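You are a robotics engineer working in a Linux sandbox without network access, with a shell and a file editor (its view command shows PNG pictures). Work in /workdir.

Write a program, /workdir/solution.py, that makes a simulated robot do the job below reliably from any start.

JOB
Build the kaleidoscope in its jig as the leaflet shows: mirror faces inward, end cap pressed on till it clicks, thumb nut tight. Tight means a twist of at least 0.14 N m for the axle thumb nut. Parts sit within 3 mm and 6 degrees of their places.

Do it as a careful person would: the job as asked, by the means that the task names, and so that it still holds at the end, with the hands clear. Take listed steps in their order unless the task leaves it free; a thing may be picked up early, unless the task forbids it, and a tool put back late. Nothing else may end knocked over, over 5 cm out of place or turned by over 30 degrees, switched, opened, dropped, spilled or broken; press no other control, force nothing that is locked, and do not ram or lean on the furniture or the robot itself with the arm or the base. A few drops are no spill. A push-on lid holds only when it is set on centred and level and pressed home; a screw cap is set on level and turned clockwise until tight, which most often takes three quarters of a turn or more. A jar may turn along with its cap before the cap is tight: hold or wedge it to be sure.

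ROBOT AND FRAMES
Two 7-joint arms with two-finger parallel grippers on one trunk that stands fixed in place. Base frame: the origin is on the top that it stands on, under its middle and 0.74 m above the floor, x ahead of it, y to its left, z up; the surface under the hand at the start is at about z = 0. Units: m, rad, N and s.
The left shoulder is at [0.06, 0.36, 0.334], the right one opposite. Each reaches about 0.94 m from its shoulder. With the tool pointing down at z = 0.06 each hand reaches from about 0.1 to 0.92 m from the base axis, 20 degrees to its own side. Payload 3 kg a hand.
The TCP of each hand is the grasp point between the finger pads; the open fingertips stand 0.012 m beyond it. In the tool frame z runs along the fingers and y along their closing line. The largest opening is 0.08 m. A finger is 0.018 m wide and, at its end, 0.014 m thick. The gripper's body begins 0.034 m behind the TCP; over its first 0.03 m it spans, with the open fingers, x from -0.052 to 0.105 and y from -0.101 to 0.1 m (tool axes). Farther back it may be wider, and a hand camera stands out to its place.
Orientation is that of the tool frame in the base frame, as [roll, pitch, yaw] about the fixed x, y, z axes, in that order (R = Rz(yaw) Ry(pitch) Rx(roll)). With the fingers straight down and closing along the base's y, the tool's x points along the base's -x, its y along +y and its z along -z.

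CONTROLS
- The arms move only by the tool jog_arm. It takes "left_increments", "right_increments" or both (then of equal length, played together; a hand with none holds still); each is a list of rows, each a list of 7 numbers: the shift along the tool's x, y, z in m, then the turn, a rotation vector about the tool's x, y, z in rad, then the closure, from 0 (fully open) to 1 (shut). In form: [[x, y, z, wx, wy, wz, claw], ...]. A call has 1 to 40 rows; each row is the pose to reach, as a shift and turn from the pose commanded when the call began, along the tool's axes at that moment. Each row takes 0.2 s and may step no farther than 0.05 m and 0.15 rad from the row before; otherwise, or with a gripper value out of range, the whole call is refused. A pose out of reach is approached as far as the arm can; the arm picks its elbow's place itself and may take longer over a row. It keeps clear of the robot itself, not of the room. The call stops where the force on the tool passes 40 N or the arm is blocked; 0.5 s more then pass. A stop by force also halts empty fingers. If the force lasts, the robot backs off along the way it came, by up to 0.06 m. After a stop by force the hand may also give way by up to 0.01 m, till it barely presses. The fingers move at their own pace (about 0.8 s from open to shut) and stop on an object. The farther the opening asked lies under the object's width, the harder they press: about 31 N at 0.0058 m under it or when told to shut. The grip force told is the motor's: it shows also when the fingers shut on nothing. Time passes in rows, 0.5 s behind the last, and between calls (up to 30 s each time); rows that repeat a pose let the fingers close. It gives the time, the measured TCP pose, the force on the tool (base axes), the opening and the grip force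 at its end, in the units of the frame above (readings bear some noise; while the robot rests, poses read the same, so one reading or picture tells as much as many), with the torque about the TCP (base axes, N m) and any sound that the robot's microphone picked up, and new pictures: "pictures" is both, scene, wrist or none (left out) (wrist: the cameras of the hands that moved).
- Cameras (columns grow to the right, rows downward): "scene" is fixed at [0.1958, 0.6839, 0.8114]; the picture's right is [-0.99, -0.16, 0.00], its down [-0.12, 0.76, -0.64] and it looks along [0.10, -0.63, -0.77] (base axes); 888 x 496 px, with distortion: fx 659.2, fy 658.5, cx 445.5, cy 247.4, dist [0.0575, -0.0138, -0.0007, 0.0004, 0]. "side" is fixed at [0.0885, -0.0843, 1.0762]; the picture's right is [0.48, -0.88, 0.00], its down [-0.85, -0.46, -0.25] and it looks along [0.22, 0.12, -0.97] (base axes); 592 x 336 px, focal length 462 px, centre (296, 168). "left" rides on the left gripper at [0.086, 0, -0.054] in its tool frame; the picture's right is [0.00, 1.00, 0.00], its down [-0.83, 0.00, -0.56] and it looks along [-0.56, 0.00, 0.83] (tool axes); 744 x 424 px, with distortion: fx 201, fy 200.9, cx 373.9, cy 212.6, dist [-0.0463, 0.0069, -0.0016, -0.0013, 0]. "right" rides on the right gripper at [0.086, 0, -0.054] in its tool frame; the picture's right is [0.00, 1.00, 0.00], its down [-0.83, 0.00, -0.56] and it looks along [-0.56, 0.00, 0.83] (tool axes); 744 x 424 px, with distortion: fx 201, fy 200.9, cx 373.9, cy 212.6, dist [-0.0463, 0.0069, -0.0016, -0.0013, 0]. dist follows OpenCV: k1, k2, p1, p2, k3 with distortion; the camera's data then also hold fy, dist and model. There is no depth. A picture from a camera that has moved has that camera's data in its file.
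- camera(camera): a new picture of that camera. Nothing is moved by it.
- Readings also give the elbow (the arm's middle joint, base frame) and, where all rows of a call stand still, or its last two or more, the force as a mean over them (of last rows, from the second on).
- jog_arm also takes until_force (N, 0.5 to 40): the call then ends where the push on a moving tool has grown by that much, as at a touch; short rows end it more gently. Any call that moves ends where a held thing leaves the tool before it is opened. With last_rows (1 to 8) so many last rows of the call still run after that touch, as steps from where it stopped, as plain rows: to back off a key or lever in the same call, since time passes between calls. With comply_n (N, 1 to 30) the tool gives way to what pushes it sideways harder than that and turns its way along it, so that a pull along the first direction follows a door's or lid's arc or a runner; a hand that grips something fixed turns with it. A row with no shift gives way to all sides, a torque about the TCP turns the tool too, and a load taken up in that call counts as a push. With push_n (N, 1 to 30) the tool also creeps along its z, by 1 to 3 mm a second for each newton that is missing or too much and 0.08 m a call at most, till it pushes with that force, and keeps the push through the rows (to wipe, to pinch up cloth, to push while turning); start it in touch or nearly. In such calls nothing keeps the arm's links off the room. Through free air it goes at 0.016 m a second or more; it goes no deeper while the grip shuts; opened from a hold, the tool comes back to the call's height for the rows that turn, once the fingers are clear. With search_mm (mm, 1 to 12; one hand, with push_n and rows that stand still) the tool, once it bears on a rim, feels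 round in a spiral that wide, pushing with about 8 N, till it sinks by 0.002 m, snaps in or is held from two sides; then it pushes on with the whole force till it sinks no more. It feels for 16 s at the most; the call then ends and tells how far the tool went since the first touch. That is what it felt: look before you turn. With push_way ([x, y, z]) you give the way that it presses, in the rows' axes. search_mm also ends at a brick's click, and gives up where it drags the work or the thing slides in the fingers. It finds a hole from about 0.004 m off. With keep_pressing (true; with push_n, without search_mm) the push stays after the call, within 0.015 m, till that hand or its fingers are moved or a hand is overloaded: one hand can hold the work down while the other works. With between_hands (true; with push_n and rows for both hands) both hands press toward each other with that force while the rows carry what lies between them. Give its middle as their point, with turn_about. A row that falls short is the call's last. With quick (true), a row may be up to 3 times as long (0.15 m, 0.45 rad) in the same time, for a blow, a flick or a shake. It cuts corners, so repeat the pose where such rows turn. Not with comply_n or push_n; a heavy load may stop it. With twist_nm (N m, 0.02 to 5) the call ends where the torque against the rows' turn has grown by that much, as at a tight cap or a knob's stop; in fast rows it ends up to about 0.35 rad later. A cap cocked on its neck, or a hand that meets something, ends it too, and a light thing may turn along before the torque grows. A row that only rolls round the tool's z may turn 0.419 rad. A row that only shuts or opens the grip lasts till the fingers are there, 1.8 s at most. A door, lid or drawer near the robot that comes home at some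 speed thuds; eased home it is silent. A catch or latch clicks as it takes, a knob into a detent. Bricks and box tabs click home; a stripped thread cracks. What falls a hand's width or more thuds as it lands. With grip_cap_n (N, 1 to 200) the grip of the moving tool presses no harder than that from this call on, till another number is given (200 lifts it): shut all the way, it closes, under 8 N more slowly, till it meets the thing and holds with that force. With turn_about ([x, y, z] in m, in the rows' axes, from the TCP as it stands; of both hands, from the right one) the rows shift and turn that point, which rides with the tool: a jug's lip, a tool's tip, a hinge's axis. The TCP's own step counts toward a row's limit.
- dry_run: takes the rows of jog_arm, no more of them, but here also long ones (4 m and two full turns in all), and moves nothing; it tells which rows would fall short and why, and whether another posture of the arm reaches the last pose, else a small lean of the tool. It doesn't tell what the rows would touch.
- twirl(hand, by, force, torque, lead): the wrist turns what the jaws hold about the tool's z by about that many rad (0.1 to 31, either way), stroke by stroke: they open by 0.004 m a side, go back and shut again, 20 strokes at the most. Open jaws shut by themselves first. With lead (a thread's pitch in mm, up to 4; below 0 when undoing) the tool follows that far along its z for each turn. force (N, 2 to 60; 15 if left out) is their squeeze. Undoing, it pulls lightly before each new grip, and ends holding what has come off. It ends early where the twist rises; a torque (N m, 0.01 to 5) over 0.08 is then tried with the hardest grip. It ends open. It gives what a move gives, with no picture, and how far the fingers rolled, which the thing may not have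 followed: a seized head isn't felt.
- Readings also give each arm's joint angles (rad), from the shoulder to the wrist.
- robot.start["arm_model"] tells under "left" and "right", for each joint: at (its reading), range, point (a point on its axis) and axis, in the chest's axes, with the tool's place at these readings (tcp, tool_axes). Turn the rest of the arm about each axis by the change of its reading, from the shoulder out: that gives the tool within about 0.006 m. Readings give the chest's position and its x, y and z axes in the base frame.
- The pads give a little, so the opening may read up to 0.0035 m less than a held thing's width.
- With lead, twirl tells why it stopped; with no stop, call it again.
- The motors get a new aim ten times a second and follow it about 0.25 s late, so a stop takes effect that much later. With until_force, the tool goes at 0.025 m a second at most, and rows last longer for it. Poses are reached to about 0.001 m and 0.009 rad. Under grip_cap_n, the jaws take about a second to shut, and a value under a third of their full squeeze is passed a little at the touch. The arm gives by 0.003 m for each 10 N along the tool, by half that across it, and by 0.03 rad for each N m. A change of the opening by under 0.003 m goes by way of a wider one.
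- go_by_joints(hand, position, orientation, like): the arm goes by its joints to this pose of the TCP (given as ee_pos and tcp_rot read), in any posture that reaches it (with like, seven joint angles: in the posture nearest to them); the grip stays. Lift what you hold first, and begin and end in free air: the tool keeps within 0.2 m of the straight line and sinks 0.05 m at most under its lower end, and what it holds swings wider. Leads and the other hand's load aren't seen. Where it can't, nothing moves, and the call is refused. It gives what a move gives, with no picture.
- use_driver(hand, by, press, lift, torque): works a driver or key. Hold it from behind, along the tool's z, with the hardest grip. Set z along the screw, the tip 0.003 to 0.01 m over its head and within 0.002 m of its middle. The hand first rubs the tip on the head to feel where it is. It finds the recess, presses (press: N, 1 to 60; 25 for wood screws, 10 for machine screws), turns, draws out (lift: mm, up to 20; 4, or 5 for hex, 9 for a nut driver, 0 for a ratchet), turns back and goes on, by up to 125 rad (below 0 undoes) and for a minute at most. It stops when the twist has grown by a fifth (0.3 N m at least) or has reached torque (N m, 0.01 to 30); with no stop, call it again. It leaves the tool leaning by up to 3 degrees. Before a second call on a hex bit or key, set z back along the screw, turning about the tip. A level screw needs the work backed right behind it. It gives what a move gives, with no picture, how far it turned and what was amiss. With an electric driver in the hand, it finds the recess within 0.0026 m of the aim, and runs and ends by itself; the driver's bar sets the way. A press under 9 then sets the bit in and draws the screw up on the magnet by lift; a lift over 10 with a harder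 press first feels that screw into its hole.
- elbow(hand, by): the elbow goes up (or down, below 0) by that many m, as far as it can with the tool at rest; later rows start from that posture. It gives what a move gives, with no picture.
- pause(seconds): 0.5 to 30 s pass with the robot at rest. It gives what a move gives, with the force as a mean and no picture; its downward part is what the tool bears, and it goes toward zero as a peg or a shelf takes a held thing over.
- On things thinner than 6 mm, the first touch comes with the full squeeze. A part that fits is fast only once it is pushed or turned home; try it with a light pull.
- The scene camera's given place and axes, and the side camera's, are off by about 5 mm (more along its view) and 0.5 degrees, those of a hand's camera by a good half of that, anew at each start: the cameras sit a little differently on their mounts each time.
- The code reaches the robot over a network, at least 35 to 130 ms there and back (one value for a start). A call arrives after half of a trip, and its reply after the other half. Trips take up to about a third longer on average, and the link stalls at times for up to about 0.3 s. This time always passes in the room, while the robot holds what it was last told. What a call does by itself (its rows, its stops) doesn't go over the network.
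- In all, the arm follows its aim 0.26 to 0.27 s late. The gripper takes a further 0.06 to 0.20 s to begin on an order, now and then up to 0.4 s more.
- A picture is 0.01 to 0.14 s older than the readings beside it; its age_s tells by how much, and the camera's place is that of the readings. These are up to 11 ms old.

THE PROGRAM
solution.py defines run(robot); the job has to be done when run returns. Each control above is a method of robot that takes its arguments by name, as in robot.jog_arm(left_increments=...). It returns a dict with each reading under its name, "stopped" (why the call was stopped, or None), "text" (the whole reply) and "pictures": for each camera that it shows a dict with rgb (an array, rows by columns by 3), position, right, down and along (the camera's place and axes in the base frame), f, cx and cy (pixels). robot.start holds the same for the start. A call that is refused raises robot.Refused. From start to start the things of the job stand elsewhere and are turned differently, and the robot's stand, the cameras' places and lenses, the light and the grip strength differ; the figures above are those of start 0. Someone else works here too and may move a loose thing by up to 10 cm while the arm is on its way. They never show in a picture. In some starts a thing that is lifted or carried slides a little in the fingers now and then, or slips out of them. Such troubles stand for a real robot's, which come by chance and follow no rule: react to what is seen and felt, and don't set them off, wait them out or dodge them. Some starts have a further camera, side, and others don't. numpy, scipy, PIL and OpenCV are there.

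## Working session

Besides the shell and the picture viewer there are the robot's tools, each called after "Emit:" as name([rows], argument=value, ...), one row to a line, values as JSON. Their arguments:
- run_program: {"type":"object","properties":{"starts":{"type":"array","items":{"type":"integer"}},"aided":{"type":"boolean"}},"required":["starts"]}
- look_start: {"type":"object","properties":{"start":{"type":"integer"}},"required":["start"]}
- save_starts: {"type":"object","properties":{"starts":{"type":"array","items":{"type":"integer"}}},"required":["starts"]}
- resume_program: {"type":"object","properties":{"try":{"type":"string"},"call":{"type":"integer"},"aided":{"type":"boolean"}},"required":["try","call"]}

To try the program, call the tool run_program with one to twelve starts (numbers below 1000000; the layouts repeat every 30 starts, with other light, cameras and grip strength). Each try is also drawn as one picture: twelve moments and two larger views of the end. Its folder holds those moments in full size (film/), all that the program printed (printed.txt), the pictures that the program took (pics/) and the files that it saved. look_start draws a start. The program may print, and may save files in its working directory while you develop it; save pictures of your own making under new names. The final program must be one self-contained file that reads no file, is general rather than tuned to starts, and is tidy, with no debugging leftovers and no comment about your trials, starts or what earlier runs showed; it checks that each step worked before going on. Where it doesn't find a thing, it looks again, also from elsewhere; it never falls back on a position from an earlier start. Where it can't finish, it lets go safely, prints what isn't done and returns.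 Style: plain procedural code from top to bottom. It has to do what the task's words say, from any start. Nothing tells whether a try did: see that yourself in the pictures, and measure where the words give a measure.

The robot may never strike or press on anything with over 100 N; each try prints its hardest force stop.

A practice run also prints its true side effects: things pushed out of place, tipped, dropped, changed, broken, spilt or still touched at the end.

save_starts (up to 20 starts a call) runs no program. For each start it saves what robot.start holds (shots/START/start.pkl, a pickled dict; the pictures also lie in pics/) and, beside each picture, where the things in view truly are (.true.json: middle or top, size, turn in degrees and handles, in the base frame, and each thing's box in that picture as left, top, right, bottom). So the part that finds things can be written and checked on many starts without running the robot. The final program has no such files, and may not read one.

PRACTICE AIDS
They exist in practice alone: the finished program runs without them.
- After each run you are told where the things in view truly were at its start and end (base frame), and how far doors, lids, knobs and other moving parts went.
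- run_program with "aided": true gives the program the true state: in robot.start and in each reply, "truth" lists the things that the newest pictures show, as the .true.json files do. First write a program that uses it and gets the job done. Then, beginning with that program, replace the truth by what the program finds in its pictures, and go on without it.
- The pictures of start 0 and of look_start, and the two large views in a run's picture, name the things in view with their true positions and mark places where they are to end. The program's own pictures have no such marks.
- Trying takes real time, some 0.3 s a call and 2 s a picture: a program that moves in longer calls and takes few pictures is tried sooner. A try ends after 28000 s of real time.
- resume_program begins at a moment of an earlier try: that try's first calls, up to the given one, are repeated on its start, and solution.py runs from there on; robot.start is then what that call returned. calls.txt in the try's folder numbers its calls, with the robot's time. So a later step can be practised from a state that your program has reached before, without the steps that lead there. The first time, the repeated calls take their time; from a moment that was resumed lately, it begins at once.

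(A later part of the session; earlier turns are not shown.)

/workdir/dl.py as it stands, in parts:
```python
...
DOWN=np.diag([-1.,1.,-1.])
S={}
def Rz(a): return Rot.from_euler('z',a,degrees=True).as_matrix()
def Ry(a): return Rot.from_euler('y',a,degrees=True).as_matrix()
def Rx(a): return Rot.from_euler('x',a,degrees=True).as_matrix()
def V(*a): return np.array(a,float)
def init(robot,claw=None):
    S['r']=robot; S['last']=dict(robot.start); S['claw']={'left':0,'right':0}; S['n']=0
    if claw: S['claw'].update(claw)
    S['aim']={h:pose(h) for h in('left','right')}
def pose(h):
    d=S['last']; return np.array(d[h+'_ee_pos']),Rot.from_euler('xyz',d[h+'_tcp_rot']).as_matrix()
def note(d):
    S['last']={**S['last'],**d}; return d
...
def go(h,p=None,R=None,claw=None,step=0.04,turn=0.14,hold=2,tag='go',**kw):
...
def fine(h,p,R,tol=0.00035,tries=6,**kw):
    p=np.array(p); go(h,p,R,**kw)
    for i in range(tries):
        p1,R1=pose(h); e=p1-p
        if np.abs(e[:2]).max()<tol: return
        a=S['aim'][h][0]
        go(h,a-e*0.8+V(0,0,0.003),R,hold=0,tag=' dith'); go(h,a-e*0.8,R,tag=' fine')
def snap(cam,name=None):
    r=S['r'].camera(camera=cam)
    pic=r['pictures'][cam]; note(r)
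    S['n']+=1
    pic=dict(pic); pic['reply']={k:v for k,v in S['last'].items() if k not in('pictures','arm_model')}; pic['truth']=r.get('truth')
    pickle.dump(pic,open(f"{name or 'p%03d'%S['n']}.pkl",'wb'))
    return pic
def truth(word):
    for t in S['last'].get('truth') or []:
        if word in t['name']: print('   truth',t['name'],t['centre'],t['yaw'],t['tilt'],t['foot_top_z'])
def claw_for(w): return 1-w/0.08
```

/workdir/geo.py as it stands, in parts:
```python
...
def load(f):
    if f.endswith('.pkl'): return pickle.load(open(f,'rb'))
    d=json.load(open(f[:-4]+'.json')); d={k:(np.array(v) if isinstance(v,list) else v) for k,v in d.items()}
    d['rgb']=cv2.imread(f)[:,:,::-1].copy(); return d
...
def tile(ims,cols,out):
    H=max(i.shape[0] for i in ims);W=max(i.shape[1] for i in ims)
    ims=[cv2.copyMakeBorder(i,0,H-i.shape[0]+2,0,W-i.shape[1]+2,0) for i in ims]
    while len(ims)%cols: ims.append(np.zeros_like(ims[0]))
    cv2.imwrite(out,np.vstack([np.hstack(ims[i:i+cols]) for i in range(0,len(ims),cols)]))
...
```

Emit:
run_program(starts=[0], aided=true)

```text
start 0: the program ran to its end; ended at 143 s after 83 calls; force stops 0; side effects: none; picture: runs/012_start0/film.png
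truly, at the start (base frame, m): mirror strip middle [0.299, 0.2, 0.077], turned -90.0 degrees; mirror strip middle [0.299, 0.265, 0.077], turned -90.0 degrees; mirror strip middle [0.299, 0.33, 0.077], turned -90.0 degrees; red colour wheel middle [0.404, -0.181, 0.019], turned -122.0 degrees; green colour wheel middle [0.243, -0.295, 0.018], turned 57.0 degrees; black spacer middle [0.408, 0.086, 0.017], turned 41.0 degrees; brass end cap middle [0.352, 0.173, 0.024], turned -109.0 degrees; axle thumb nut middle [0.245, 0.033, 0.019], turned 123.0 degrees; kaleidoscope leaflet middle [0.622, 0.023, 0.133], turned -88.0 degrees; kaleidoscope barrel middle [0.317, 0.07, 0.106], turned -90.0 degrees; kaleidoscope work board middle [0.32, 0.07, 0.021], turned -90.0 degrees
truly, at the end (base frame, m): mirror strip middle [0.333, 0.07, 0.076], turned -90.0 degrees; mirror strip middle [0.315, 0.059, 0.076], turned 150.0 degrees; mirror strip middle [0.314, 0.08, 0.076], turned 30.0 degrees; red colour wheel middle [0.404, -0.181, 0.019], turned -122.0 degrees; green colour wheel middle [0.243, -0.295, 0.018], turned 57.0 degrees; black spacer middle [0.408, 0.086, 0.017], turned 41.0 degrees; brass end cap middle [0.352, 0.173, 0.024], turned -109.0 degrees; axle thumb nut middle [0.245, 0.033, 0.019], turned 123.0 degrees; kaleidoscope barrel middle [0.317, 0.07, 0.106], turned -90.0 degrees; kaleidoscope work board middle [0.32, 0.07, 0.021], turned -90.0 degrees; kaleidoscope leaflet middle [0.622, 0.023, 0.133], turned -88.0 degrees; label middle [0.249, 0.8, 0.075], turned -90.0 degrees; label feeder middle [0.286, 0.8, 0.038], turned -90.0 degrees
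0.  1.] F [-0.07, 0.05, 0.1] M [-0.01, 0.03, -0.01] w 0.0311 30.9  
go r [298.9 329.7 169.7] e [-0.1 -0.3  0.7] [-3. -0.  1.] F [0.05, -0.28, -0.17] M [-0.01, 0.0, -0.02] w 0.0311 30.6  
go r [298.4 330.8 283.6] e [-0.6  0.8 -0.4] [-3. -0.  1.] F [0.09, -0.15, 0.17] M [0.0, 0.01, 0.0] w 0.0311 31.1  
   truth mirror strip [0.332, 0.071, 0.076] -90.0 0 [0.015, 0.137]
   truth mirror strip [0.314, 0.06, 0.076] 150.0 0 [0.015, 0.137]
   truth mirror strip [0.298, 0.331, 0.221] -90.0 1 [0.16, 0.282]
go r [314.7  80.8 286.3] e [0.2 1.2 1.3] [ 5. -2.  1.] F [-0.4, 0.3, -0.1] M [-0.02, -0.06, -0.03] w 0.0311 30.9  
go r [313.7  79.3 285.8] e [-0.8 -0.3  0.8] [-2.  0. -1.] F [-0.25, -0.15, 0.03] M [0.01, 0.03, -0.03] w 0.0311 31.0  
go r [314.9  80.  250.7] e [0.5 0.4 0.7] [-2.  0. -4.] F [0.13, 0.07, -0.39] M [-0.01, 0.0, 0.03] w 0.0311 30.5  
 dith r [313.3  79.7 253.5] e [-0.8  0.4  1.1] [-2.  0. -4.] F [-0.7, 0.4, 0.4] M [0.0, -0.02, 0.04] w 0.0311 30.3  
 fine r [313.5  79.8 251. ] e [-0.6  0.5  1.6] [-2.  0. -4.] F [0.06, -0.31, -0.56] M [0.0, 0.0, -0.01] w 0.0311 30.7  
 dith r [314.5  79.8 252.9] e [-0.3  0.6  1.3] [-2.  0. -4.] F [0.1, 0.5, -0.2] M [-0.02, 0.01, 0.01] w 0.0311 30.9  
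 fine r [314.4  80.1 249.8] e [-0.4  0.9  1.2] [-2.  0. -4.] F [0.18, 0.2, -0.13] M [0.01, 0.0, 0.04] w 0.0311 30.8  
  down r [314.   78.7 229. ] e [-0.8 -0.5  0.4] [-2. -1. -4.] F [0.56, 0.17, -0.4] M [0.02, -0.09, 0.01] w 0.0311 30.0  
  DEEP r [315.2  78.9 148.8] e [ 0.4 -0.3 13.8] [-1.  1. -4.] F [-0.7, 0.4, 1.3] M [0.14, 0.0, 0.01] w 0.0311 30.8 stopped in row 23 (right hand): the force on the tool changed by as much as was asked; the commanded pose now  
   truth mirror strip [0.333, 0.069, 0.077] -90.0 1 [0.015, 0.138]
   truth mirror strip [0.315, 0.058, 0.076] 150.0 1 [0.015, 0.138]
   truth mirror strip [0.315, 0.079, 0.086] 30.0 1 [0.025, 0.147]
go r [315.1  79.1 150.7] e [-0.1  0.2 -0.1] [-2. -0.  2.] F [-0.41, 0.59, -0.2] M [0.03, 0.02, 0.03] w 0.0311 31.1  
go r [315.1  79.1 150.7] e [-0.1  0.2 -0.1] [-3.  1. -1.] F [-0.01, 0.05, 0.13] M [-0.03, -0.05, 0.0] w 0.0422 0.2  
   truth mirror strip [0.333, 0.07, 0.076] -90.0 0 [0.015, 0.137]
   truth mirror strip [0.315, 0.059, 0.076] 150.0 0 [0.015, 0.137]
   truth mirror strip [0.314, 0.08, 0.076] 30.0 0 [0.015, 0.137]
go r [314.3  78.8 260.6] e [-0.9 -0.1  0.6] [-3.  1.  1.] F [-0.29, -0.25, -0.34] M [-0.03, -0.01, 0.01] w 0.0422 0.1  
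[-0.611, -0.724, 1.597, 2.135, 0.438, 1.194, 1.78] [-0.0671, -0.1715, 0.5679]
```

```bash
cd /workdir && grep -v -e dith -e '  up' -e ' fine' runs/012_start0/printed.txt | cut -c1-260
```

```text
go l [299.4 679.2 420.8] e [-0.6 -0.8  0.8] [-1. -0.  1.] F [-0.48, 0.49, -0.07] M [0.03, 0.04, -0.01] w 0.08 0.1  
go r [400.3  48.7 329.9] e [ 0.3 -1.3 -0.1] [-4. -1. -0.] F [-0.31, 0.31, -0.07] M [-0.03, 0.01, 0.01] w 0.0804 0.2  
go r [360.2 101.  300.8] e [0.2 1.  0.8] [-6. -2. -1.] F [-0.2, -0.3, -0.6] M [0.0, -0.03, 0.01] w 0.0804 0.1  
go r [360.6 149.7 300. ] e [ 0.6 -0.3  0. ] [-4. -1.  4.] F [-0.1, -0.1, 0.3] M [0.01, -0.01, -0.01] w 0.0804 0.1  
go r [299.7 201.7 259.9] e [0.7 1.7 0.9] [-1.  2. -1.] F [0.11, -0.02, -0.07] M [-0.01, -0.01, 0.0] w 0.0438 0.0  
go r [299.5 201.  170. ] e [0.5 1.  1. ] [ 0. -0.  0.] F [0.5, -0.8, 0.2] M [-0.03, -0.03, -0.01] w 0.0438 0.0  
go r [299.5 200.5 139. ] e [0.5 0.5 0. ] [-1.  2. -1.] F [0.24, -0.35, -0.02] M [0.0, -0.03, -0.01] w 0.0438 0.1  
go r [299.1 199.9 138.9] e [ 0.5  0.3 -0.1] [-1.  2. -1.] F [0.13, 0.06, 0.43] M [0.02, 0.01, -0.01] w 0.0314 30.3  
go r [298.5 200.9 168.2] e [-0.5  0.9 -0.8] [-1.  2. -1.] F [-0.07, -0.08, -0.03] M [0.03, -0.02, -0.01] w 0.0314 31.5  
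go r [298.8 200.5 284.1] e [-0.2  0.5  0.1] [-1.  2. -1.] F [0.1, 0.43, -0.32] M [-0.01, 0.0, -0.01] w 0.0314 31.1  
   truth mirror strip [0.298, 0.201, 0.222] -90.0 1 [0.161, 0.283]
   truth mirror strip [0.299, 0.265, 0.077] -90.0 1 [0.016, 0.138]
   truth mirror strip [0.299, 0.33, 0.077] -90.0 1 [0.016, 0.138]
go r [332.7  69.6 285.9] e [ 1.6 -0.4  0.9] [ 0.  2. -2.] F [-0.1, 0.7, 0.1] M [-0.02, 0.01, 0.01] w 0.0314 31.5  
go r [332.7  70.  285.9] e [1.6 0.  0.9] [-1.  2. -1.] F [-0.3, 0.2, -0.23] M [0.05, -0.01, 0.01] w 0.0314 30.6  
go r [330.9  69.9 250.2] e [-0.2 -0.1  0.2] [-1.  2. -1.] F [0.12, 0.07, -0.28] M [-0.02, 0.02, 0.0] w 0.0314 30.7  
  down r [331.2  70.7 229.7] e [ 0.1  0.7 -0.3] [-1.  2. -1.] F [0.12, 0.16, -0.4] M [-0.01, 0.0, 0.0] w 0.0314 31.2  
  DEEP r [331.   70.1 138.1] e [-0.1  0.1  3.1] [0. 2. 0.] F [1.2, -0.5, 1.5] M [0.01, -0.01, 0.0] w 0.0314 30.5 stopped in row 25 (right hand): the force on the tool changed by as much as was asked; the commanded pose now  
   truth mirror strip [0.331, 0.07, 0.076] -90.0 1 [0.015, 0.137]
   truth mirror strip [0.299, 0.265, 0.077] -90.0 1 [0.016, 0.138]
   truth mirror strip [0.299, 0.33, 0.077] -90.0 1 [0.016, 0.138]
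go r [331.5  69.3 140. ] e [ 0.5 -0.8 -0.1] [0. 0. 0.] F [0.44, 0.33, -0.29] M [0.03, 0.0, 0.02] w 0.0314 30.6  
go r [331.5  69.3 139.9] e [ 0.5 -0.8 -0.2] [0. 0. 0.] F [-0.16, -0.05, -0.04] M [0.0, -0.01, 0.0] w 0.0425 0.1  
   truth mirror strip [0.332, 0.07, 0.076] -90.0 0 [0.015, 0.137]
   truth mirror strip [0.299, 0.265, 0.077] -90.0 1 [0.016, 0.138]
   truth mirror strip [0.299, 0.33, 0.077] -90.0 1 [0.016, 0.138]
go r [330.9  69.5 259.4] e [-0.1 -0.6 -0.6] [0. 0. 0.] F [0.14, 0.24, 0.01] M [0.02, 0.0, -0.01] w 0.0425 0.0  
go r [360.7  99.6 300.1] e [ 0.7 -0.4  0.1] [ 2.  2. -3.] F [-0.1, -0.1, 0.0] M [0.03, 0.0, 0.0] w 0.0425 0.1  
go r [360.1 150.  299.7] e [ 0.1  0.  -0.3] [-2. -5.  5.] F [-0.2, -0.4, 0.6] M [0.03, 0.01, -0.03] w 0.0425 0.0  
go r [299.5 264.3 257.3] e [ 0.5 -0.7 -1.7] [-1. -0. -3.] F [-0.26, 0.72, 0.31] M [-0.03, 0.01, -0.02] w 0.0443 0.0  
go r [300.3 265.2 170.5] e [1.3 0.2 1.5] [ 1. -0. -4.] F [0.4, 0.1, 0.1] M [-0.01, -0.01, 0.02] w 0.0443 0.0  
go r [300.  265.1 139.7] e [1.  0.1 0.7] [-1. -0. -3.] F [-0.07, -0.04, -0.05] M [-0.01, 0.01, 0.02] w 0.0443 0.0  
go r [299.2 264.7 139.2] e [ 1.  -0.2  0.8] [-2. -2. -2.] F [-0.16, 0.05, 0.15] M [0.01, -0.01, 0.01] w 0.0312 31.4  
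go r [300.  265.4 169.3] e [1.  0.4 0.3] [-2. -2. -2.] F [0.18, 0.1, -0.18] M [0.01, 0.0, 0.0] w 0.0312 31.1  
go r [300.7 263.3 284.2] e [ 1.7 -1.7  0.2] [ 0. -0. -5.] F [-0.2, -0.01, -0.05] M [-0.01, 0.03, -0.01] w 0.0312 31.0  
   truth mirror strip [0.332, 0.07, 0.076] -90.0 0 [0.015, 0.137]
   truth mirror strip [0.3, 0.263, 0.222] -90.0 1 [0.161, 0.283]
   truth mirror strip [0.299, 0.33, 0.077] -90.0 1 [0.016, 0.138]
go r [315.2  59.8 284.4] e [ 0.7 -0.6 -0.6] [ 3. -2. -2.] F [-0.8, 0.2, 0.0] M [0.05, -0.02, 0.0] w 0.0312 31.0  
go r [315.   60.4 284.3] e [ 0.5  0.  -0.7] [ 1. -1.  1.] F [0.28, 0.02, -0.26] M [0.03, -0.01, 0.0] w 0.0312 31.0  
go r [315.   60.4 249.8] e [ 0.5  0.  -0.2] [ 1. -1.  1.] F [0.03, -0.06, -0.4] M [-0.01, -0.01, 0.02] w 0.0312 31.1  
  down r [313.7  60.9 229.3] e [ 0.2  0.7 -0.8] [0. 1. 2.] F [0.01, -0.19, -0.33] M [-0.01, 0.0, 0.01] w 0.0312 31.1  
  DEEP r [314.3  60.4 147.8] e [ 0.8  0.2 12.8] [-1. -1.  1.] F [0.0, -1.0, 2.1] M [-0.04, 0.01, -0.02] w 0.0312 31.2 stopped in row 23 (right hand): the force on the tool changed by as much as was asked; the commanded pose now  
   truth mirror strip [0.333, 0.071, 0.076] -90.0 1 [0.015, 0.137]
   truth mirror strip [0.315, 0.061, 0.086] 150.0 1 [0.025, 0.147]
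   truth mirror strip [0.299, 0.33, 0.077] -90.0 1 [0.016, 0.138]
go r [314.1  60.  149.8] e [-0.2 -0.4  0. ] [1. 2. 1.] F [-0.56, -0.75, -0.07] M [-0.03, -0.01, -0.01] w 0.0312 31.5  
go r [314.1  60.  149.8] e [-0.2 -0.4  0. ] [1. 2. 1.] F [-0.16, 0.08, 0.1] M [0.01, 0.03, 0.01] w 0.0423 0.1  
   truth mirror strip [0.332, 0.071, 0.076] -90.0 0 [0.015, 0.137]
   truth mirror strip [0.314, 0.06, 0.076] 150.0 0 [0.015, 0.137]
   truth mirror strip [0.299, 0.33, 0.077] -90.0 1 [0.016, 0.138]
go r [313.2  60.5 260.7] e [-1.1  0.1  0.7] [1. 2. 1.] F [0.07, -0.1, -0.02] M [-0.01, 0.01, 0.02] w 0.0423 0.2  
go r [359.1  98.  302. ] e [-0.9 -2.   2. ] [-3.  4. -1.] F [0.5, -0.4, 0.6] M [0.0, 0.04, -0.03] w 0.0423 0.0  
go r [359.5 149.6 301.3] e [-0.5 -0.4  1.3] [-3.  3. -0.] F [-0.6, -0.4, 0.0] M [-0.03, -0.03, -0.02] w 0.0423 0.1  
go r [297.2 331.5 258.9] e [-1.8  1.5 -0.1] [-3. -0.  1.] F [-0.5, 0.77, 0.27] M [0.03, -0.01, -0.01] w 0.0441 0.1  
go r [298.2 330.4 168.9] e [-0.8  0.4 -0.1] [-1.  2.  1.] F [0.7, -0.2, 0.6] M [0.02, 0.04, -0.02] w 0.0441 0.0  
go r [298.9 329.9 139.7] e [-0.1 -0.1  0.7] [-3. -0.  1.] F [0.13, 0.02, -0.27] M [-0.02, -0.02, 0.03] w 0.0441 0.0  
go r [298.9 329.8 139.7] e [-0.1 -0.2  0.7] [-3. -0.  1.] F [-0.07, 0.05, 0.1] M [-0.01, 0.03, -0.01] w 0.0311 30.9  
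go r [298.9 329.7 169.7] e [-0.1 -0.3  0.7] [-3. -0.  1.] F [0.05, -0.28, -0.17] M [-0.01, 0.0, -0.02] w 0.0311 30.6  
go r [298.4 330.8 283.6] e [-0.6  0.8 -0.4] [-3. -0.  1.] F [0.09, -0.15, 0.17] M [0.0, 0.01, 0.0] w 0.0311 31.1  
   truth mirror strip [0.332, 0.071, 0.076] -90.0 0 [0.015, 0.137]
   truth mirror strip [0.314, 0.06, 0.076] 150.0 0 [0.015, 0.137]
   truth mirror strip [0.298, 0.331, 0.221] -90.0 1 [0.16, 0.282]
go r [314.7  80.8 286.3] e [0.2 1.2 1.3] [ 5. -2.  1.] F [-0.4, 0.3, -0.1] M [-0.02, -0.06, -0.03] w 0.0311 30.9  
go r [313.7  79.3 285.8] e [-0.8 -0.3  0.8] [-2.  0. -1.] F [-0.25, -0.15, 0.03] M [0.01, 0.03, -0.03] w 0.0311 31.0  
go r [314.9  80.  250.7] e [0.5 0.4 0.7] [-2.  0. -4.] F [0.13, 0.07, -0.39] M [-0.01, 0.0, 0.03] w 0.0311 30.5  
  down r [314.   78.7 229. ] e [-0.8 -0.5  0.4] [-2. -1. -4.] F [0.56, 0.17, -0.4] M [0.02, -0.09, 0.01] w 0.0311 30.0  
  DEEP r [315.2  78.9 148.8] e [ 0.4 -0.3 13.8] [-1.  1. -4.] F [-0.7, 0.4, 1.3] M [0.14, 0.0, 0.01] w 0.0311 30.8 stopped in row 23 (right hand): the force on the tool changed by as much as was asked; the commanded pose now  
   truth mirror strip [0.333, 0.069, 0.077] -90.0 1 [0.015, 0.138]
   truth mirror strip [0.315, 0.058, 0.076] 150.0 1 [0.015, 0.138]
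   truth mirror strip [0.315, 0.079, 0.086] 30.0 1 [0.025, 0.147]
go r [315.1  79.1 150.7] e [-0.1  0.2 -0.1] [-2. -0.  2.] F [-0.41, 0.59, -0.2] M [0.03, 0.02, 0.03] w 0.0311 31.1  
go r [315.1  79.1 150.7] e [-0.1  0.2 -0.1] [-3.  1. -1.] F [-0.01, 0.05, 0.13] M [-0.03, -0.05, 0.0] w 0.0422 0.2  
   truth mirror strip [0.333, 0.07, 0.076] -90.0 0 [0.015, 0.137]
   truth mirror strip [0.315, 0.059, 0.076] 150.0 0 [0.015, 0.137]
   truth mirror strip [0.314, 0.08, 0.076] 30.0 0 [0.015, 0.137]
go r [314.3  78.8 260.6] e [-0.9 -0.1  0.6] [-3.  1.  1.] F [-0.29, -0.25, -0.34] M [-0.03, -0.01, 0.01] w 0.0422 0.1  
[-0.611, -0.724, 1.597, 2.135, 0.438, 1.194, 1.78] [-0.0671, -0.1715, 0.5679]
```

```bash
cd /workdir && cat >> dl.py <<'E'
CAMP=np.array([0.086,0,-0.054]); CAMA=np.array([-0.5622,0,0.827])
def camat(h,c,R,**kw):
    go(h,np.array(c)-R@CAMP,R,**kw); return snap(h)
E
cat > solution.py <<'E'
import sys
sys.path.insert(0,'/workdir')
from dl import *
def run(robot):
    init(robot); h='right'
    B=V(.32,.07,0)
    go(h,V(.33,.08,.30),Rz(0)@DOWN,claw=0)
    go(h,V(.33,.08,.30),Rz(90)@DOWN)
    camat(h,B+V(0,-.03,.27),Rz(90)@Ry(10)@DOWN)
    c=V(.360,.170,0)
    go(h,V(.36,.2,.30),Rz(180)@DOWN)
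    for a in (180,150,210):
        R=Rz(a)@DOWN
        camat(h,c+Rz(a)@V(-.03,0,.18),R)
    R=Rz(180)@DOWN
    go(h,c+V(0,0,.12),R); snap(h)
    go(h,c+V(0,0,.075),R); snap(h)
    go(h,c+V(0,0,.05),R,until_force=5); snap(h)
    camat(h,c+V(.03,0,.115),Rz(180)@Ry(10)@DOWN,until_force=5,step=.01)
    truth('cap')
E
```

```text
(no output)
```

```bash
cd /workdir && tail -2 runs/012_start0/calls.txt
```

```text
82 143.1 s jog_arm
83 143.2 s camera
```

Emit:
resume_program(try="012_start0", call=82, aided=true)

```text
start 0: the program ran to its end; ended at 167 s after 19 calls; force stops 1, the hardest at 40 N; side effects: ks barrel is still touched; ks mirror0 is still touched; picture: runs/013_start0/film.png
truly, at the start (base frame, m): mirror strip middle [0.299, 0.2, 0.077], turned -90.0 degrees; mirror strip middle [0.299, 0.265, 0.077], turned -90.0 degrees; mirror strip middle [0.299, 0.33, 0.077], turned -90.0 degrees; red colour wheel middle [0.404, -0.181, 0.019], turned -122.0 degrees; green colour wheel middle [0.243, -0.295, 0.018], turned 57.0 degrees; black spacer middle [0.408, 0.086, 0.017], turned 41.0 degrees; brass end cap middle [0.352, 0.173, 0.024], turned -109.0 degrees; axle thumb nut middle [0.245, 0.033, 0.019], turned 123.0 degrees; kaleidoscope leaflet middle [0.622, 0.023, 0.133], turned -88.0 degrees; kaleidoscope barrel middle [0.317, 0.07, 0.106], turned -90.0 degrees; kaleidoscope work board middle [0.32, 0.07, 0.021], turned -90.0 degrees
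truly, at the end (base frame, m): mirror strip middle [0.347, 0.069, 0.076], turned -91.0 degrees; mirror strip middle [0.329, 0.058, 0.076], turned 149.0 degrees; mirror strip middle [0.329, 0.079, 0.076], turned 29.0 degrees; red colour wheel middle [0.417, -0.183, 0.019], turned -122.0 degrees; green colour wheel middle [0.255, -0.296, 0.018], turned 55.0 degrees; black spacer middle [0.423, 0.085, 0.017], turned 41.0 degrees; brass end cap middle [0.367, 0.172, 0.024], turned -109.0 degrees; axle thumb nut middle [0.26, 0.032, 0.019], turned 123.0 degrees; kaleidoscope barrel middle [0.332, 0.068, 0.107], turned -91.0 degrees; kaleidoscope work board middle [0.335, 0.069, 0.021], turned -90.0 degrees; kaleidoscope leaflet middle [0.622, 0.023, 0.133], turned -88.0 degrees; label middle [0.249, 0.8, 0.075], turned -90.0 degrees; label feeder middle [0.286, 0.8, 0.038], turned -90.0 degrees
go r [330.2  80.2 299.3] e [ 0.2  0.2 -0.7] [ 6. -0. -2.] F [-0.03, 0.28, -0.04] M [-0.03, 0.0, -0.04] w 0.0802 0.0  
go r [330.6  80.2 299.9] e [ 0.6  0.2 -0.1] [ 7. -2.  2.] F [0.13, 0.29, 0.1] M [0.0, -0.01, 0.01] w 0.0802 0.0  
go r [320.1 115.5 202.2] e [0.1 0.2 0.3] [2. 0. 2.] F [0.59, 0.03, -0.38] M [0.01, -0.02, 0.0] w 0.0802 0.0  
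go r [360.8 200.9 299.7] e [ 0.8  0.9 -0.3] [4. 2. 4.] F [0.11, -0.24, -0.1] M [-0.01, -0.01, -0.03] w 0.0802 0.0  
go r [304.1 171.4 127.9] e [0.1 1.4 1.9] [2. 0. 4.] F [-0.19, 0.38, -0.99] M [0.01, 0.0, -0.03] w 0.0802 0.0  
go r [312.2 198.3 127.2] e [0.7 0.3 1.2] [-0. -2.  4.] F [-0.13, 0.08, 0.01] M [-0.02, -0.03, 0.0] w 0.0802 0.0  
go r [306.  144.2 126.4] e [-5.5  2.2  0.4] [  6. -23. -30.] F [-15.77, 1.15, 0.05] M [0.04, -0.8, -1.18] w 0.0802 0.1  
go r [359.1 171.4 121.3] e [-0.9  1.4  1.3] [-4. -6. -7.] F [-3.64, 2.58, 1.53] M [-0.22, -0.14, -0.2] w 0.0802 0.0  
go r [361.4 171.  102.2] e [ 1.4  1.  27.2] [-11.   4.  -2.] F [-1.0, 1.3, 3.6] M [-0.31, 0.02, -0.04] w 0.0802 0.1 stopped in row 3 (right hand): the force on the tool passed its limit at 40 N (the readings are from after the {'stops so far': '1, the hardest at 40 N'}
go r [361.4 171.3 101.6] e [ 1.4  1.3 51.6] [-16.   3.  -3.] F [-0.4, 0.9, -0.5] M [-0.05, 0.01, -0.02] w 0.0802 0.1 stopped in row 1 (right hand): the force on the tool changed by as much as was asked; the commanded pose now l {'stops so far': '1, the hardest at 40 N'}
go r [360.5 172.1 102. ] e [45.8  2.1 55.1] [-10. 177.  -3.] F [0.4, 1.6, 0.5] M [-0.05, -0.01, -0.04] w 0.0802 0.0 stopped in row 1 (right hand): the force on the tool changed by as much as was asked; the commanded pose now l {'stops so far': '1, the hardest at 40 N'}
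   truth brass end cap [0.367, 0.172, 0.024] -109.0 0 [0.012, 0.036]
```

```bash
cd /workdir && cat > solution.py <<'E'
import sys
sys.path.insert(0,'/workdir')
from dl import *
import io,contextlib
def run(robot):
    init(robot); h='right'
    go('left',V(0.30,0.68,0.42),DOWN)
    A=V(.343,.07,0)
    R=Rz(90)@DOWN
    go(h,V(.343,.07,.30),R,claw=0)
    for ty,xs in ((0,(0,10,15,18,21,24,27,30,33,36,45,55,65,72,80,90,100,110,-18,-21,-24,-27,-30,-33,-36,-42,-48,-54,-58)),(14,(-40,45,80)),(18,(-40,45,80)),(22,(-40,45,80,23,-23)),(27,(-40,80)),(-18,(-40,45,80))):
      for tx in xs:
        with contextlib.redirect_stdout(io.StringIO()):
            p=A-R@V(tx,ty,0)/1000
            go(h,p+V(0,0,.175),R,hold=1)
            lo=0.152 if (abs(tx)<34 and 0) else 0.140
            r=go(h,p+V(0,0,lo),step=.003,until_force=2.5,hold=0)
            q,Q=pose(h)
            go(h,p+V(0,0,.175),R,hold=0)
        print(tx,ty,np.round(Q.T@(A+V(0,0,.201)-q)*1000,1),bool(r['stopped']))
    truth('barrel')
E
```

```text
(no output)
```

Emit:
run_program(starts=[0], aided=true)

```text
start 0: the program ran to its end; ended at 224 s after 137 calls; force stops 0; side effects: none; picture: runs/014_start0/film.png
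truly, at the start (base frame, m): mirror strip middle [0.299, 0.2, 0.077], turned -90.0 degrees; mirror strip middle [0.299, 0.265, 0.077], turned -90.0 degrees; mirror strip middle [0.299, 0.33, 0.077], turned -90.0 degrees; red colour wheel middle [0.404, -0.181, 0.019], turned -122.0 degrees; green colour wheel middle [0.243, -0.295, 0.018], turned 57.0 degrees; black spacer middle [0.408, 0.086, 0.017], turned 41.0 degrees; brass end cap middle [0.352, 0.173, 0.024], turned -109.0 degrees; axle thumb nut middle [0.245, 0.033, 0.019], turned 123.0 degrees; kaleidoscope leaflet middle [0.622, 0.023, 0.133], turned -88.0 degrees; kaleidoscope barrel middle [0.317, 0.07, 0.106], turned -90.0 degrees; kaleidoscope work board middle [0.32, 0.07, 0.021], turned -90.0 degrees
truly, at the end (base frame, m): mirror strip middle [0.299, 0.2, 0.077], turned -90.0 degrees; mirror strip middle [0.299, 0.265, 0.077], turned -90.0 degrees; mirror strip middle [0.299, 0.33, 0.077], turned -90.0 degrees; red colour wheel middle [0.404, -0.181, 0.019], turned -122.0 degrees; green colour wheel middle [0.243, -0.295, 0.018], turned 57.0 degrees; black spacer middle [0.408, 0.086, 0.017], turned 41.0 degrees; brass end cap middle [0.352, 0.173, 0.024], turned -109.0 degrees; axle thumb nut middle [0.245, 0.033, 0.019], turned 123.0 degrees; kaleidoscope barrel middle [0.318, 0.07, 0.106], turned -90.0 degrees; kaleidoscope work board middle [0.32, 0.07, 0.021], turned -90.0 degrees; kaleidoscope leaflet middle [0.622, 0.023, 0.133], turned -88.0 degrees; label middle [0.249, 0.8, 0.075], turned -90.0 degrees; label feeder middle [0.286, 0.8, 0.038], turned -90.0 degrees
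go l [299.9 678.7 420.2] e [-0.1 -1.3  0.2] [-1. -0.  1.] F [-0.47, 0.51, -0.08] M [0.03, 0.04, -0.01] w 0.08 0.1  
go r [343.3  68.9 299.5] e [ 0.3 -1.1 -0.5] [-2. -2. -1.] F [-0.48, 0.24, 0.09] M [-0.04, -0.02, 0.03] w 0.0804 0.0  
0 0 [  0.7   0.6 -34.7] True
10 0 [  9.9  -0.4 -34.7] True
15 0 [ 14.2  -0.2 -34.9] True
18 0 [ 18.9   0.4 -36.3] True
21 0 [ 20.6  -1.3 -61.7] False
24 0 [ 23.3  -0.5 -61.8] False
27 0 [ 26.3  -1.3 -62.5] False
30 0 [ 29.6  -1.2 -60.7] False
33 0 [ 32.4  -0.1 -62.1] False
36 0 [ 35.2  -0.9 -61.8] False
45 0 [ 43.9  -0.4 -61.9] False
55 0 [ 55.1  -0.3 -61.6] False
65 0 [ 64.2  -0.7 -62. ] False
72 0 [ 71.1  -1.2 -61.5] False
80 0 [ 79.2  -0.9 -59.8] True
90 0 [ 90.1   0.2 -52.4] True
100 0 [100.4   0.4 -57.9] True
110 0 [110.1  -0.6 -51.2] True
-18 0 [-17.7   0.9 -35.9] True
-21 0 [-22.2   0.4 -60.4] False
-24 0 [-24.3   0.3 -60.8] False
-27 0 [-27.8   0.3 -46.1] True
-30 0 [-29.2  -0.7 -45.7] True
-33 0 [-32.6  -0.1 -45.5] True
-36 0 [-36.9   1.2 -45.5] True
-42 0 [-41.7  -1.2 -45.6] True
-48 0 [-48.2   0.8 -45.5] True
-54 0 [-53.8  -0.5 -58.5] True
-58 0 [-58.4  -1.3 -61.7] False
-40 14 [-39.4  13.7 -45.5] True
45 14 [ 43.5  15.  -60. ] False
80 14 [ 78.8  14.4 -60.6] False
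-40 18 [-40.8  18.5 -46.1] True
45 18 [ 45.2  17.9 -60.7] False
80 18 [ 79.3  18.3 -61.1] False
-40 22 [-40.2  21.6 -60.9] False
45 22 [ 44.8  21.1 -60.9] False
80 22 [ 80.2  22.1 -60.7] False
23 22 [ 23.1  21.9 -61. ] False
-23 22 [-23.2  21.6 -61.6] False
-40 27 [-40.3  26.5 -61.4] False
80 27 [ 79.1  26.8 -60.7] False
-40 -18 [-39.4 -19.1 -61.4] False
45 -18 [ 44.7 -18.5 -60.6] False
80 -18 [ 80.  -18.5 -61.5] False
   truth kaleidoscope barrel [0.318, 0.07, 0.106] -90.0 0 [0.012, 0.201]
```

```bash
cd /workdir && cat > solution.py <<'E'
import sys
sys.path.insert(0,'/workdir')
from dl import *
def run(robot):
    init(robot); h='right'
    B=V(.32,.07,0)
    go(h,V(.33,.08,.30),Rz(0)@DOWN,claw=0)
    go(h,V(.33,.08,.30),Rz(90)@DOWN)
    go(h,V(.33,.07,.24),Rz(90)@DOWN); snap(h)
    c=V(.360,.170,0)
    go(h,V(.36,.2,.30),Rz(180)@DOWN); snap(h)
    R=Rz(221)@Ry(-20)@DOWN; print(R)
    go(h,c+V(0,0,.26),R,claw=claw_for(.04)); snap(h)
    go(h,c+V(0,0,.13),R,until_force=5,step=.01); snap(h)
    go(h,c+V(0,0,.075),R,until_force=5,step=.01); snap(h)
    print(S['last']['right_joint angles'],S['last']['right_elbow'])
    go(h,c+V(0,0,.030)-R[:,2]*.0135,R,until_force=3,step=.004); snap(h)
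    truth('cap')
    go(h,claw=1,hold=5); snap(h); truth('cap')
    go(h,S['aim'][h][0]+V(0,0,.03),step=.01); snap(h); truth('cap')
    go(h,S['aim'][h][0]+V(0,0,.22),step=.03); snap(h); truth('cap')
    p=S['aim'][h][0]
    go('left',V(0.36,0.50,0.33),Rz(-90)@DOWN)
    Rl=Rz(-90)@Rx(0)@Ry(0)@DOWN
    go(h,V(.33,.25,.36),Rz(180)@Ry(-20)@DOWN); 
    snap('left'); truth('cap')
E
```

```text
(no output)
```

Emit:
resume_program(try="012_start0", call=82, aided=true)

```text
start 0: the program ran to its end; ended at 183 s after 23 calls; force stops 0; side effects: ks cap is still touched; picture: runs/015_start0/film.png
truly, at the start (base frame, m): mirror strip middle [0.299, 0.2, 0.077], turned -90.0 degrees; mirror strip middle [0.299, 0.265, 0.077], turned -90.0 degrees; mirror strip middle [0.299, 0.33, 0.077], turned -90.0 degrees; red colour wheel middle [0.404, -0.181, 0.019], turned -122.0 degrees; green colour wheel middle [0.243, -0.295, 0.018], turned 57.0 degrees; black spacer middle [0.408, 0.086, 0.017], turned 41.0 degrees; brass end cap middle [0.352, 0.173, 0.024], turned -109.0 degrees; axle thumb nut middle [0.245, 0.033, 0.019], turned 123.0 degrees; kaleidoscope leaflet middle [0.622, 0.023, 0.133], turned -88.0 degrees; kaleidoscope barrel middle [0.317, 0.07, 0.106], turned -90.0 degrees; kaleidoscope work board middle [0.32, 0.07, 0.021], turned -90.0 degrees
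truly, at the end (base frame, m): mirror strip middle [0.333, 0.07, 0.076], turned -90.0 degrees; mirror strip middle [0.315, 0.059, 0.076], turned 150.0 degrees; mirror strip middle [0.314, 0.08, 0.076], turned 30.0 degrees; red colour wheel middle [0.404, -0.181, 0.019], turned -122.0 degrees; green colour wheel middle [0.243, -0.295, 0.018], turned 57.0 degrees; black spacer middle [0.408, 0.086, 0.017], turned 41.0 degrees; brass end cap middle [0.32, 0.256, 0.341], turned -149.0 degrees; axle thumb nut middle [0.245, 0.033, 0.019], turned 123.0 degrees; kaleidoscope barrel middle [0.317, 0.07, 0.106], turned -90.0 degrees; kaleidoscope work board middle [0.32, 0.07, 0.021], turned -90.0 degrees; label middle [0.249, 0.8, 0.075], turned -90.0 degrees; label feeder middle [0.286, 0.8, 0.038], turned -90.0 degrees
go r [330.2  80.2 299.3] e [ 0.2  0.2 -0.7] [ 6. -0. -2.] F [-0.03, 0.28, -0.04] M [-0.03, 0.0, -0.04] w 0.0802 0.0  
go r [330.6  80.1 300.1] e [0.6 0.1 0.1] [ 7. -2.  2.] F [0.14, 0.29, 0.1] M [0.0, -0.01, 0.01] w 0.0802 0.0  
go r [330.   71.  239.9] e [ 0.   1.  -0.1] [ 7. -2.  2.] F [0.06, 0.07, -0.3] M [0.03, -0.03, 0.02] w 0.0802 0.1  
go r [360.7 200.7 299.5] e [ 0.7  0.7 -0.5] [ 2. -3.  2.] F [0.01, 0.4, -0.16] M [0.0, -0.03, -0.03] w 0.0802 0.0  
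[[ 0.70919502  0.65605903 -0.25812588]
 [ 0.61649383 -0.75470958 -0.2243854 ]
 [-0.34202014  0.         -0.93969262]]
go r [360.  169.9 261.3] e [ 0.  -0.1  1.3] [ 7.  0. -4.] F [-0.05, -0.41, -0.38] M [0.0, -0.02, 0.03] w 0.04 0.2  
go r [360.3 170.7 129.8] e [ 0.3  0.7 -0.2] [ 7.  0. -4.] F [-0.24, 0.03, -0.02] M [-0.03, 0.04, -0.01] w 0.04 0.0  
go r [361.1 170.7  75.6] e [1.1 0.7 0.6] [ 5. -1. -4.] F [0.07, 0.6, -0.03] M [0.02, -0.01, 0.01] w 0.04 0.2  
[0.246, 1.058, 0.984, 1.628, -0.733, 1.278, -2.407] [0.3331, -0.2184, 0.4498]
go r [364.  173.6  42.5] e [ 0.5  0.6 -0.2] [ 5. -1. -4.] F [0.16, 0.04, 0.32] M [0.0, 0.04, 0.03] w 0.04 0.0  
   truth brass end cap [0.352, 0.173, 0.024] -109.0 0 [0.012, 0.036]
go r [364.5 174.1  43.9] e [1.  1.1 1.2] [ 6. -2. -3.] F [0.6, 0.22, 3.33] M [-0.04, 0.03, 0.0] w 0.0251 30.9  
   truth brass end cap [0.352, 0.173, 0.024] -109.0 0 [0.012, 0.036]
go r [363.6 173.6  72.4] e [ 0.1  0.6 -0.3] [ 5. -1. -3.] F [-0.16, 0.04, -0.56] M [0.0, -0.04, 0.03] w 0.0251 31.0  
   truth brass end cap [0.351, 0.172, 0.052] -109.0 0 [0.04, 0.064]
go r [362.6 173.5 294.8] e [-0.9  0.5  2.1] [ 5. -1. -3.] F [0.24, -0.07, -0.21] M [-0.01, 0.01, 0.0] w 0.0251 31.1  
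   truth brass end cap [0.35, 0.172, 0.275] -109.0 0 [0.263, 0.287]
go l [360.8 498.6 330.4] e [ 0.8 -1.4  0.4] [2. 2. 0.] F [0.39, -0.29, -0.1] M [0.01, -0.02, 0.01] w 0.08 0.1  
go r [331.  249.1 361.4] e [ 1.  -0.9  1.4] [ 7. -2.  4.] F [-0.13, 0.03, -0.41] M [-0.05, -0.02, 0.01] w 0.0251 31.1  
   truth brass end cap [0.32, 0.256, 0.341] -149.0 0 [0.329, 0.354]
```

```bash
cd /workdir && python - <<'E'
from geo import *
ims=[]
for i in (1,2,4,5,6,7,8,9):
    p=load('runs/015_start0/p%03d.pkl'%i)
    c={1:(372,110),2:(372,200)}.get(i,(372,260))
    im=cv2.getRectSubPix(p['rgb'][:,:,::-1].copy(),(190,190),c)
    ims.append(cv2.resize(im,None,fx=3,fy=3,interpolation=cv2.INTER_CUBIC))
ims.append(cv2.resize(load('runs/015_start0/p010.pkl')['rgb'][:,160:584,::-1],(570,570)))
tile(ims,3,'v/a.png')
E
```

```text
(no output)
```

View /workdir/v/a.png

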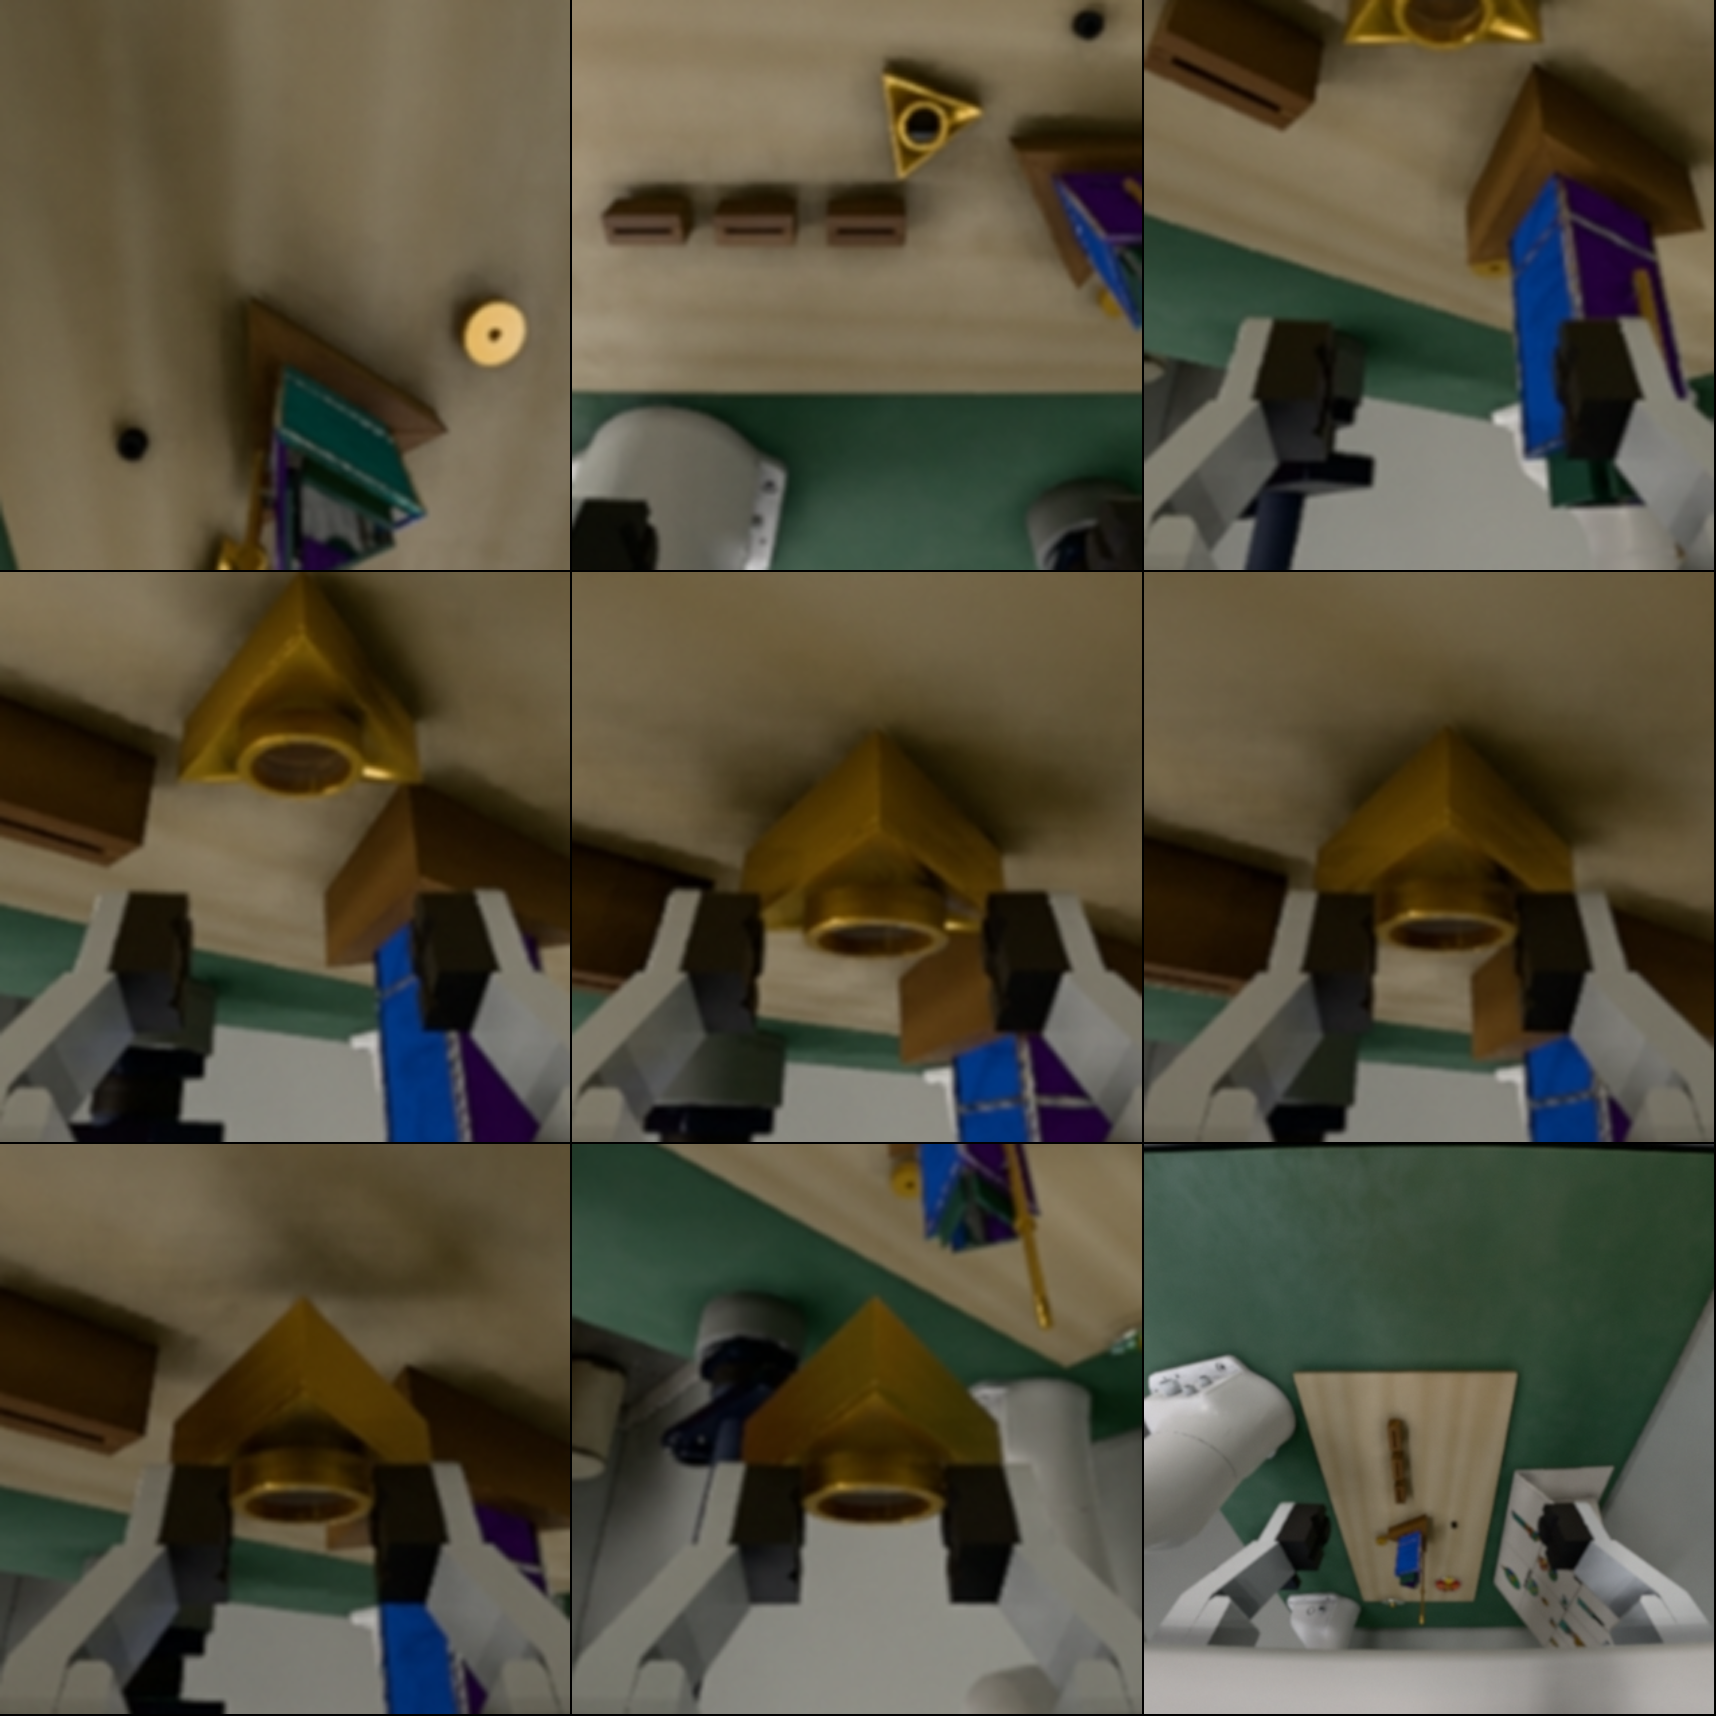

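```bash
cd /workdir && tail -3 runs/015_start0/calls.txt; cat > solution.py <<'E'
import sys
sys.path.insert(0,'/workdir')
from dl import *
def run(robot):
    init(robot,claw={'right':1}); h='right'
    B=V(.32,.07,0)
    r=note(robot.elbow(hand=h,by=0.3)); print(r['right_joint angles'],r['right_elbow'],r['text'][:300]); S['aim'][h]=pose(h)
    go('left',V(0.30,0.68,0.42),DOWN)
    go(h,V(.33,.12,.32),Rz(90)@Ry(-20)@DOWN)
    R=Rz(0)@Ry(-20)@DOWN
    go(h,V(.315,.07,.26),R)
    r=note(robot.elbow(hand=h,by=0.3)); print(r['right_joint angles'],r['right_elbow'],r['text'][:300]); S['aim'][h]=pose(h)
    go(h,V(.315,.07,.26),R); snap(h); truth('cap'); truth('mirror'); truth('barrel')
    off=V(-0.0059,0,0.0319)   # TCP from the cap's foot centre
    go(h,B+off+V(0,0,.16),R,step=.01,until_force=4); snap(h); truth('cap')
    for dx,dy in [(0,0),(-1,0),(-2,0),(-3,0),(1,0),(2,0),(0,1),(0,2),(0,3),(0,-1),(0,-2)]:
        q=B+off+V(dx,dy,0)/1000
        print('PROBE',dx,dy)
        fine(h,q+V(0,0,.142),R,tries=2)
        go(h,S['aim'][h][0]+V(0,0,-.022),step=.002,until_force=3,tag='  down'); 
        if (dx,dy)==(0,0): snap(h); truth('cap')
        go(h,S['aim'][h][0]*V(1,1,0)+V(0,0,off[2]+.143),hold=0,step=.01,tag='  up')
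    snap(h); truth('cap'); truth('mirror'); truth('barrel')
E
```

```text
103 180.1 s jog_arm
104 182.3 s jog_arm
105 182.5 s camera
```

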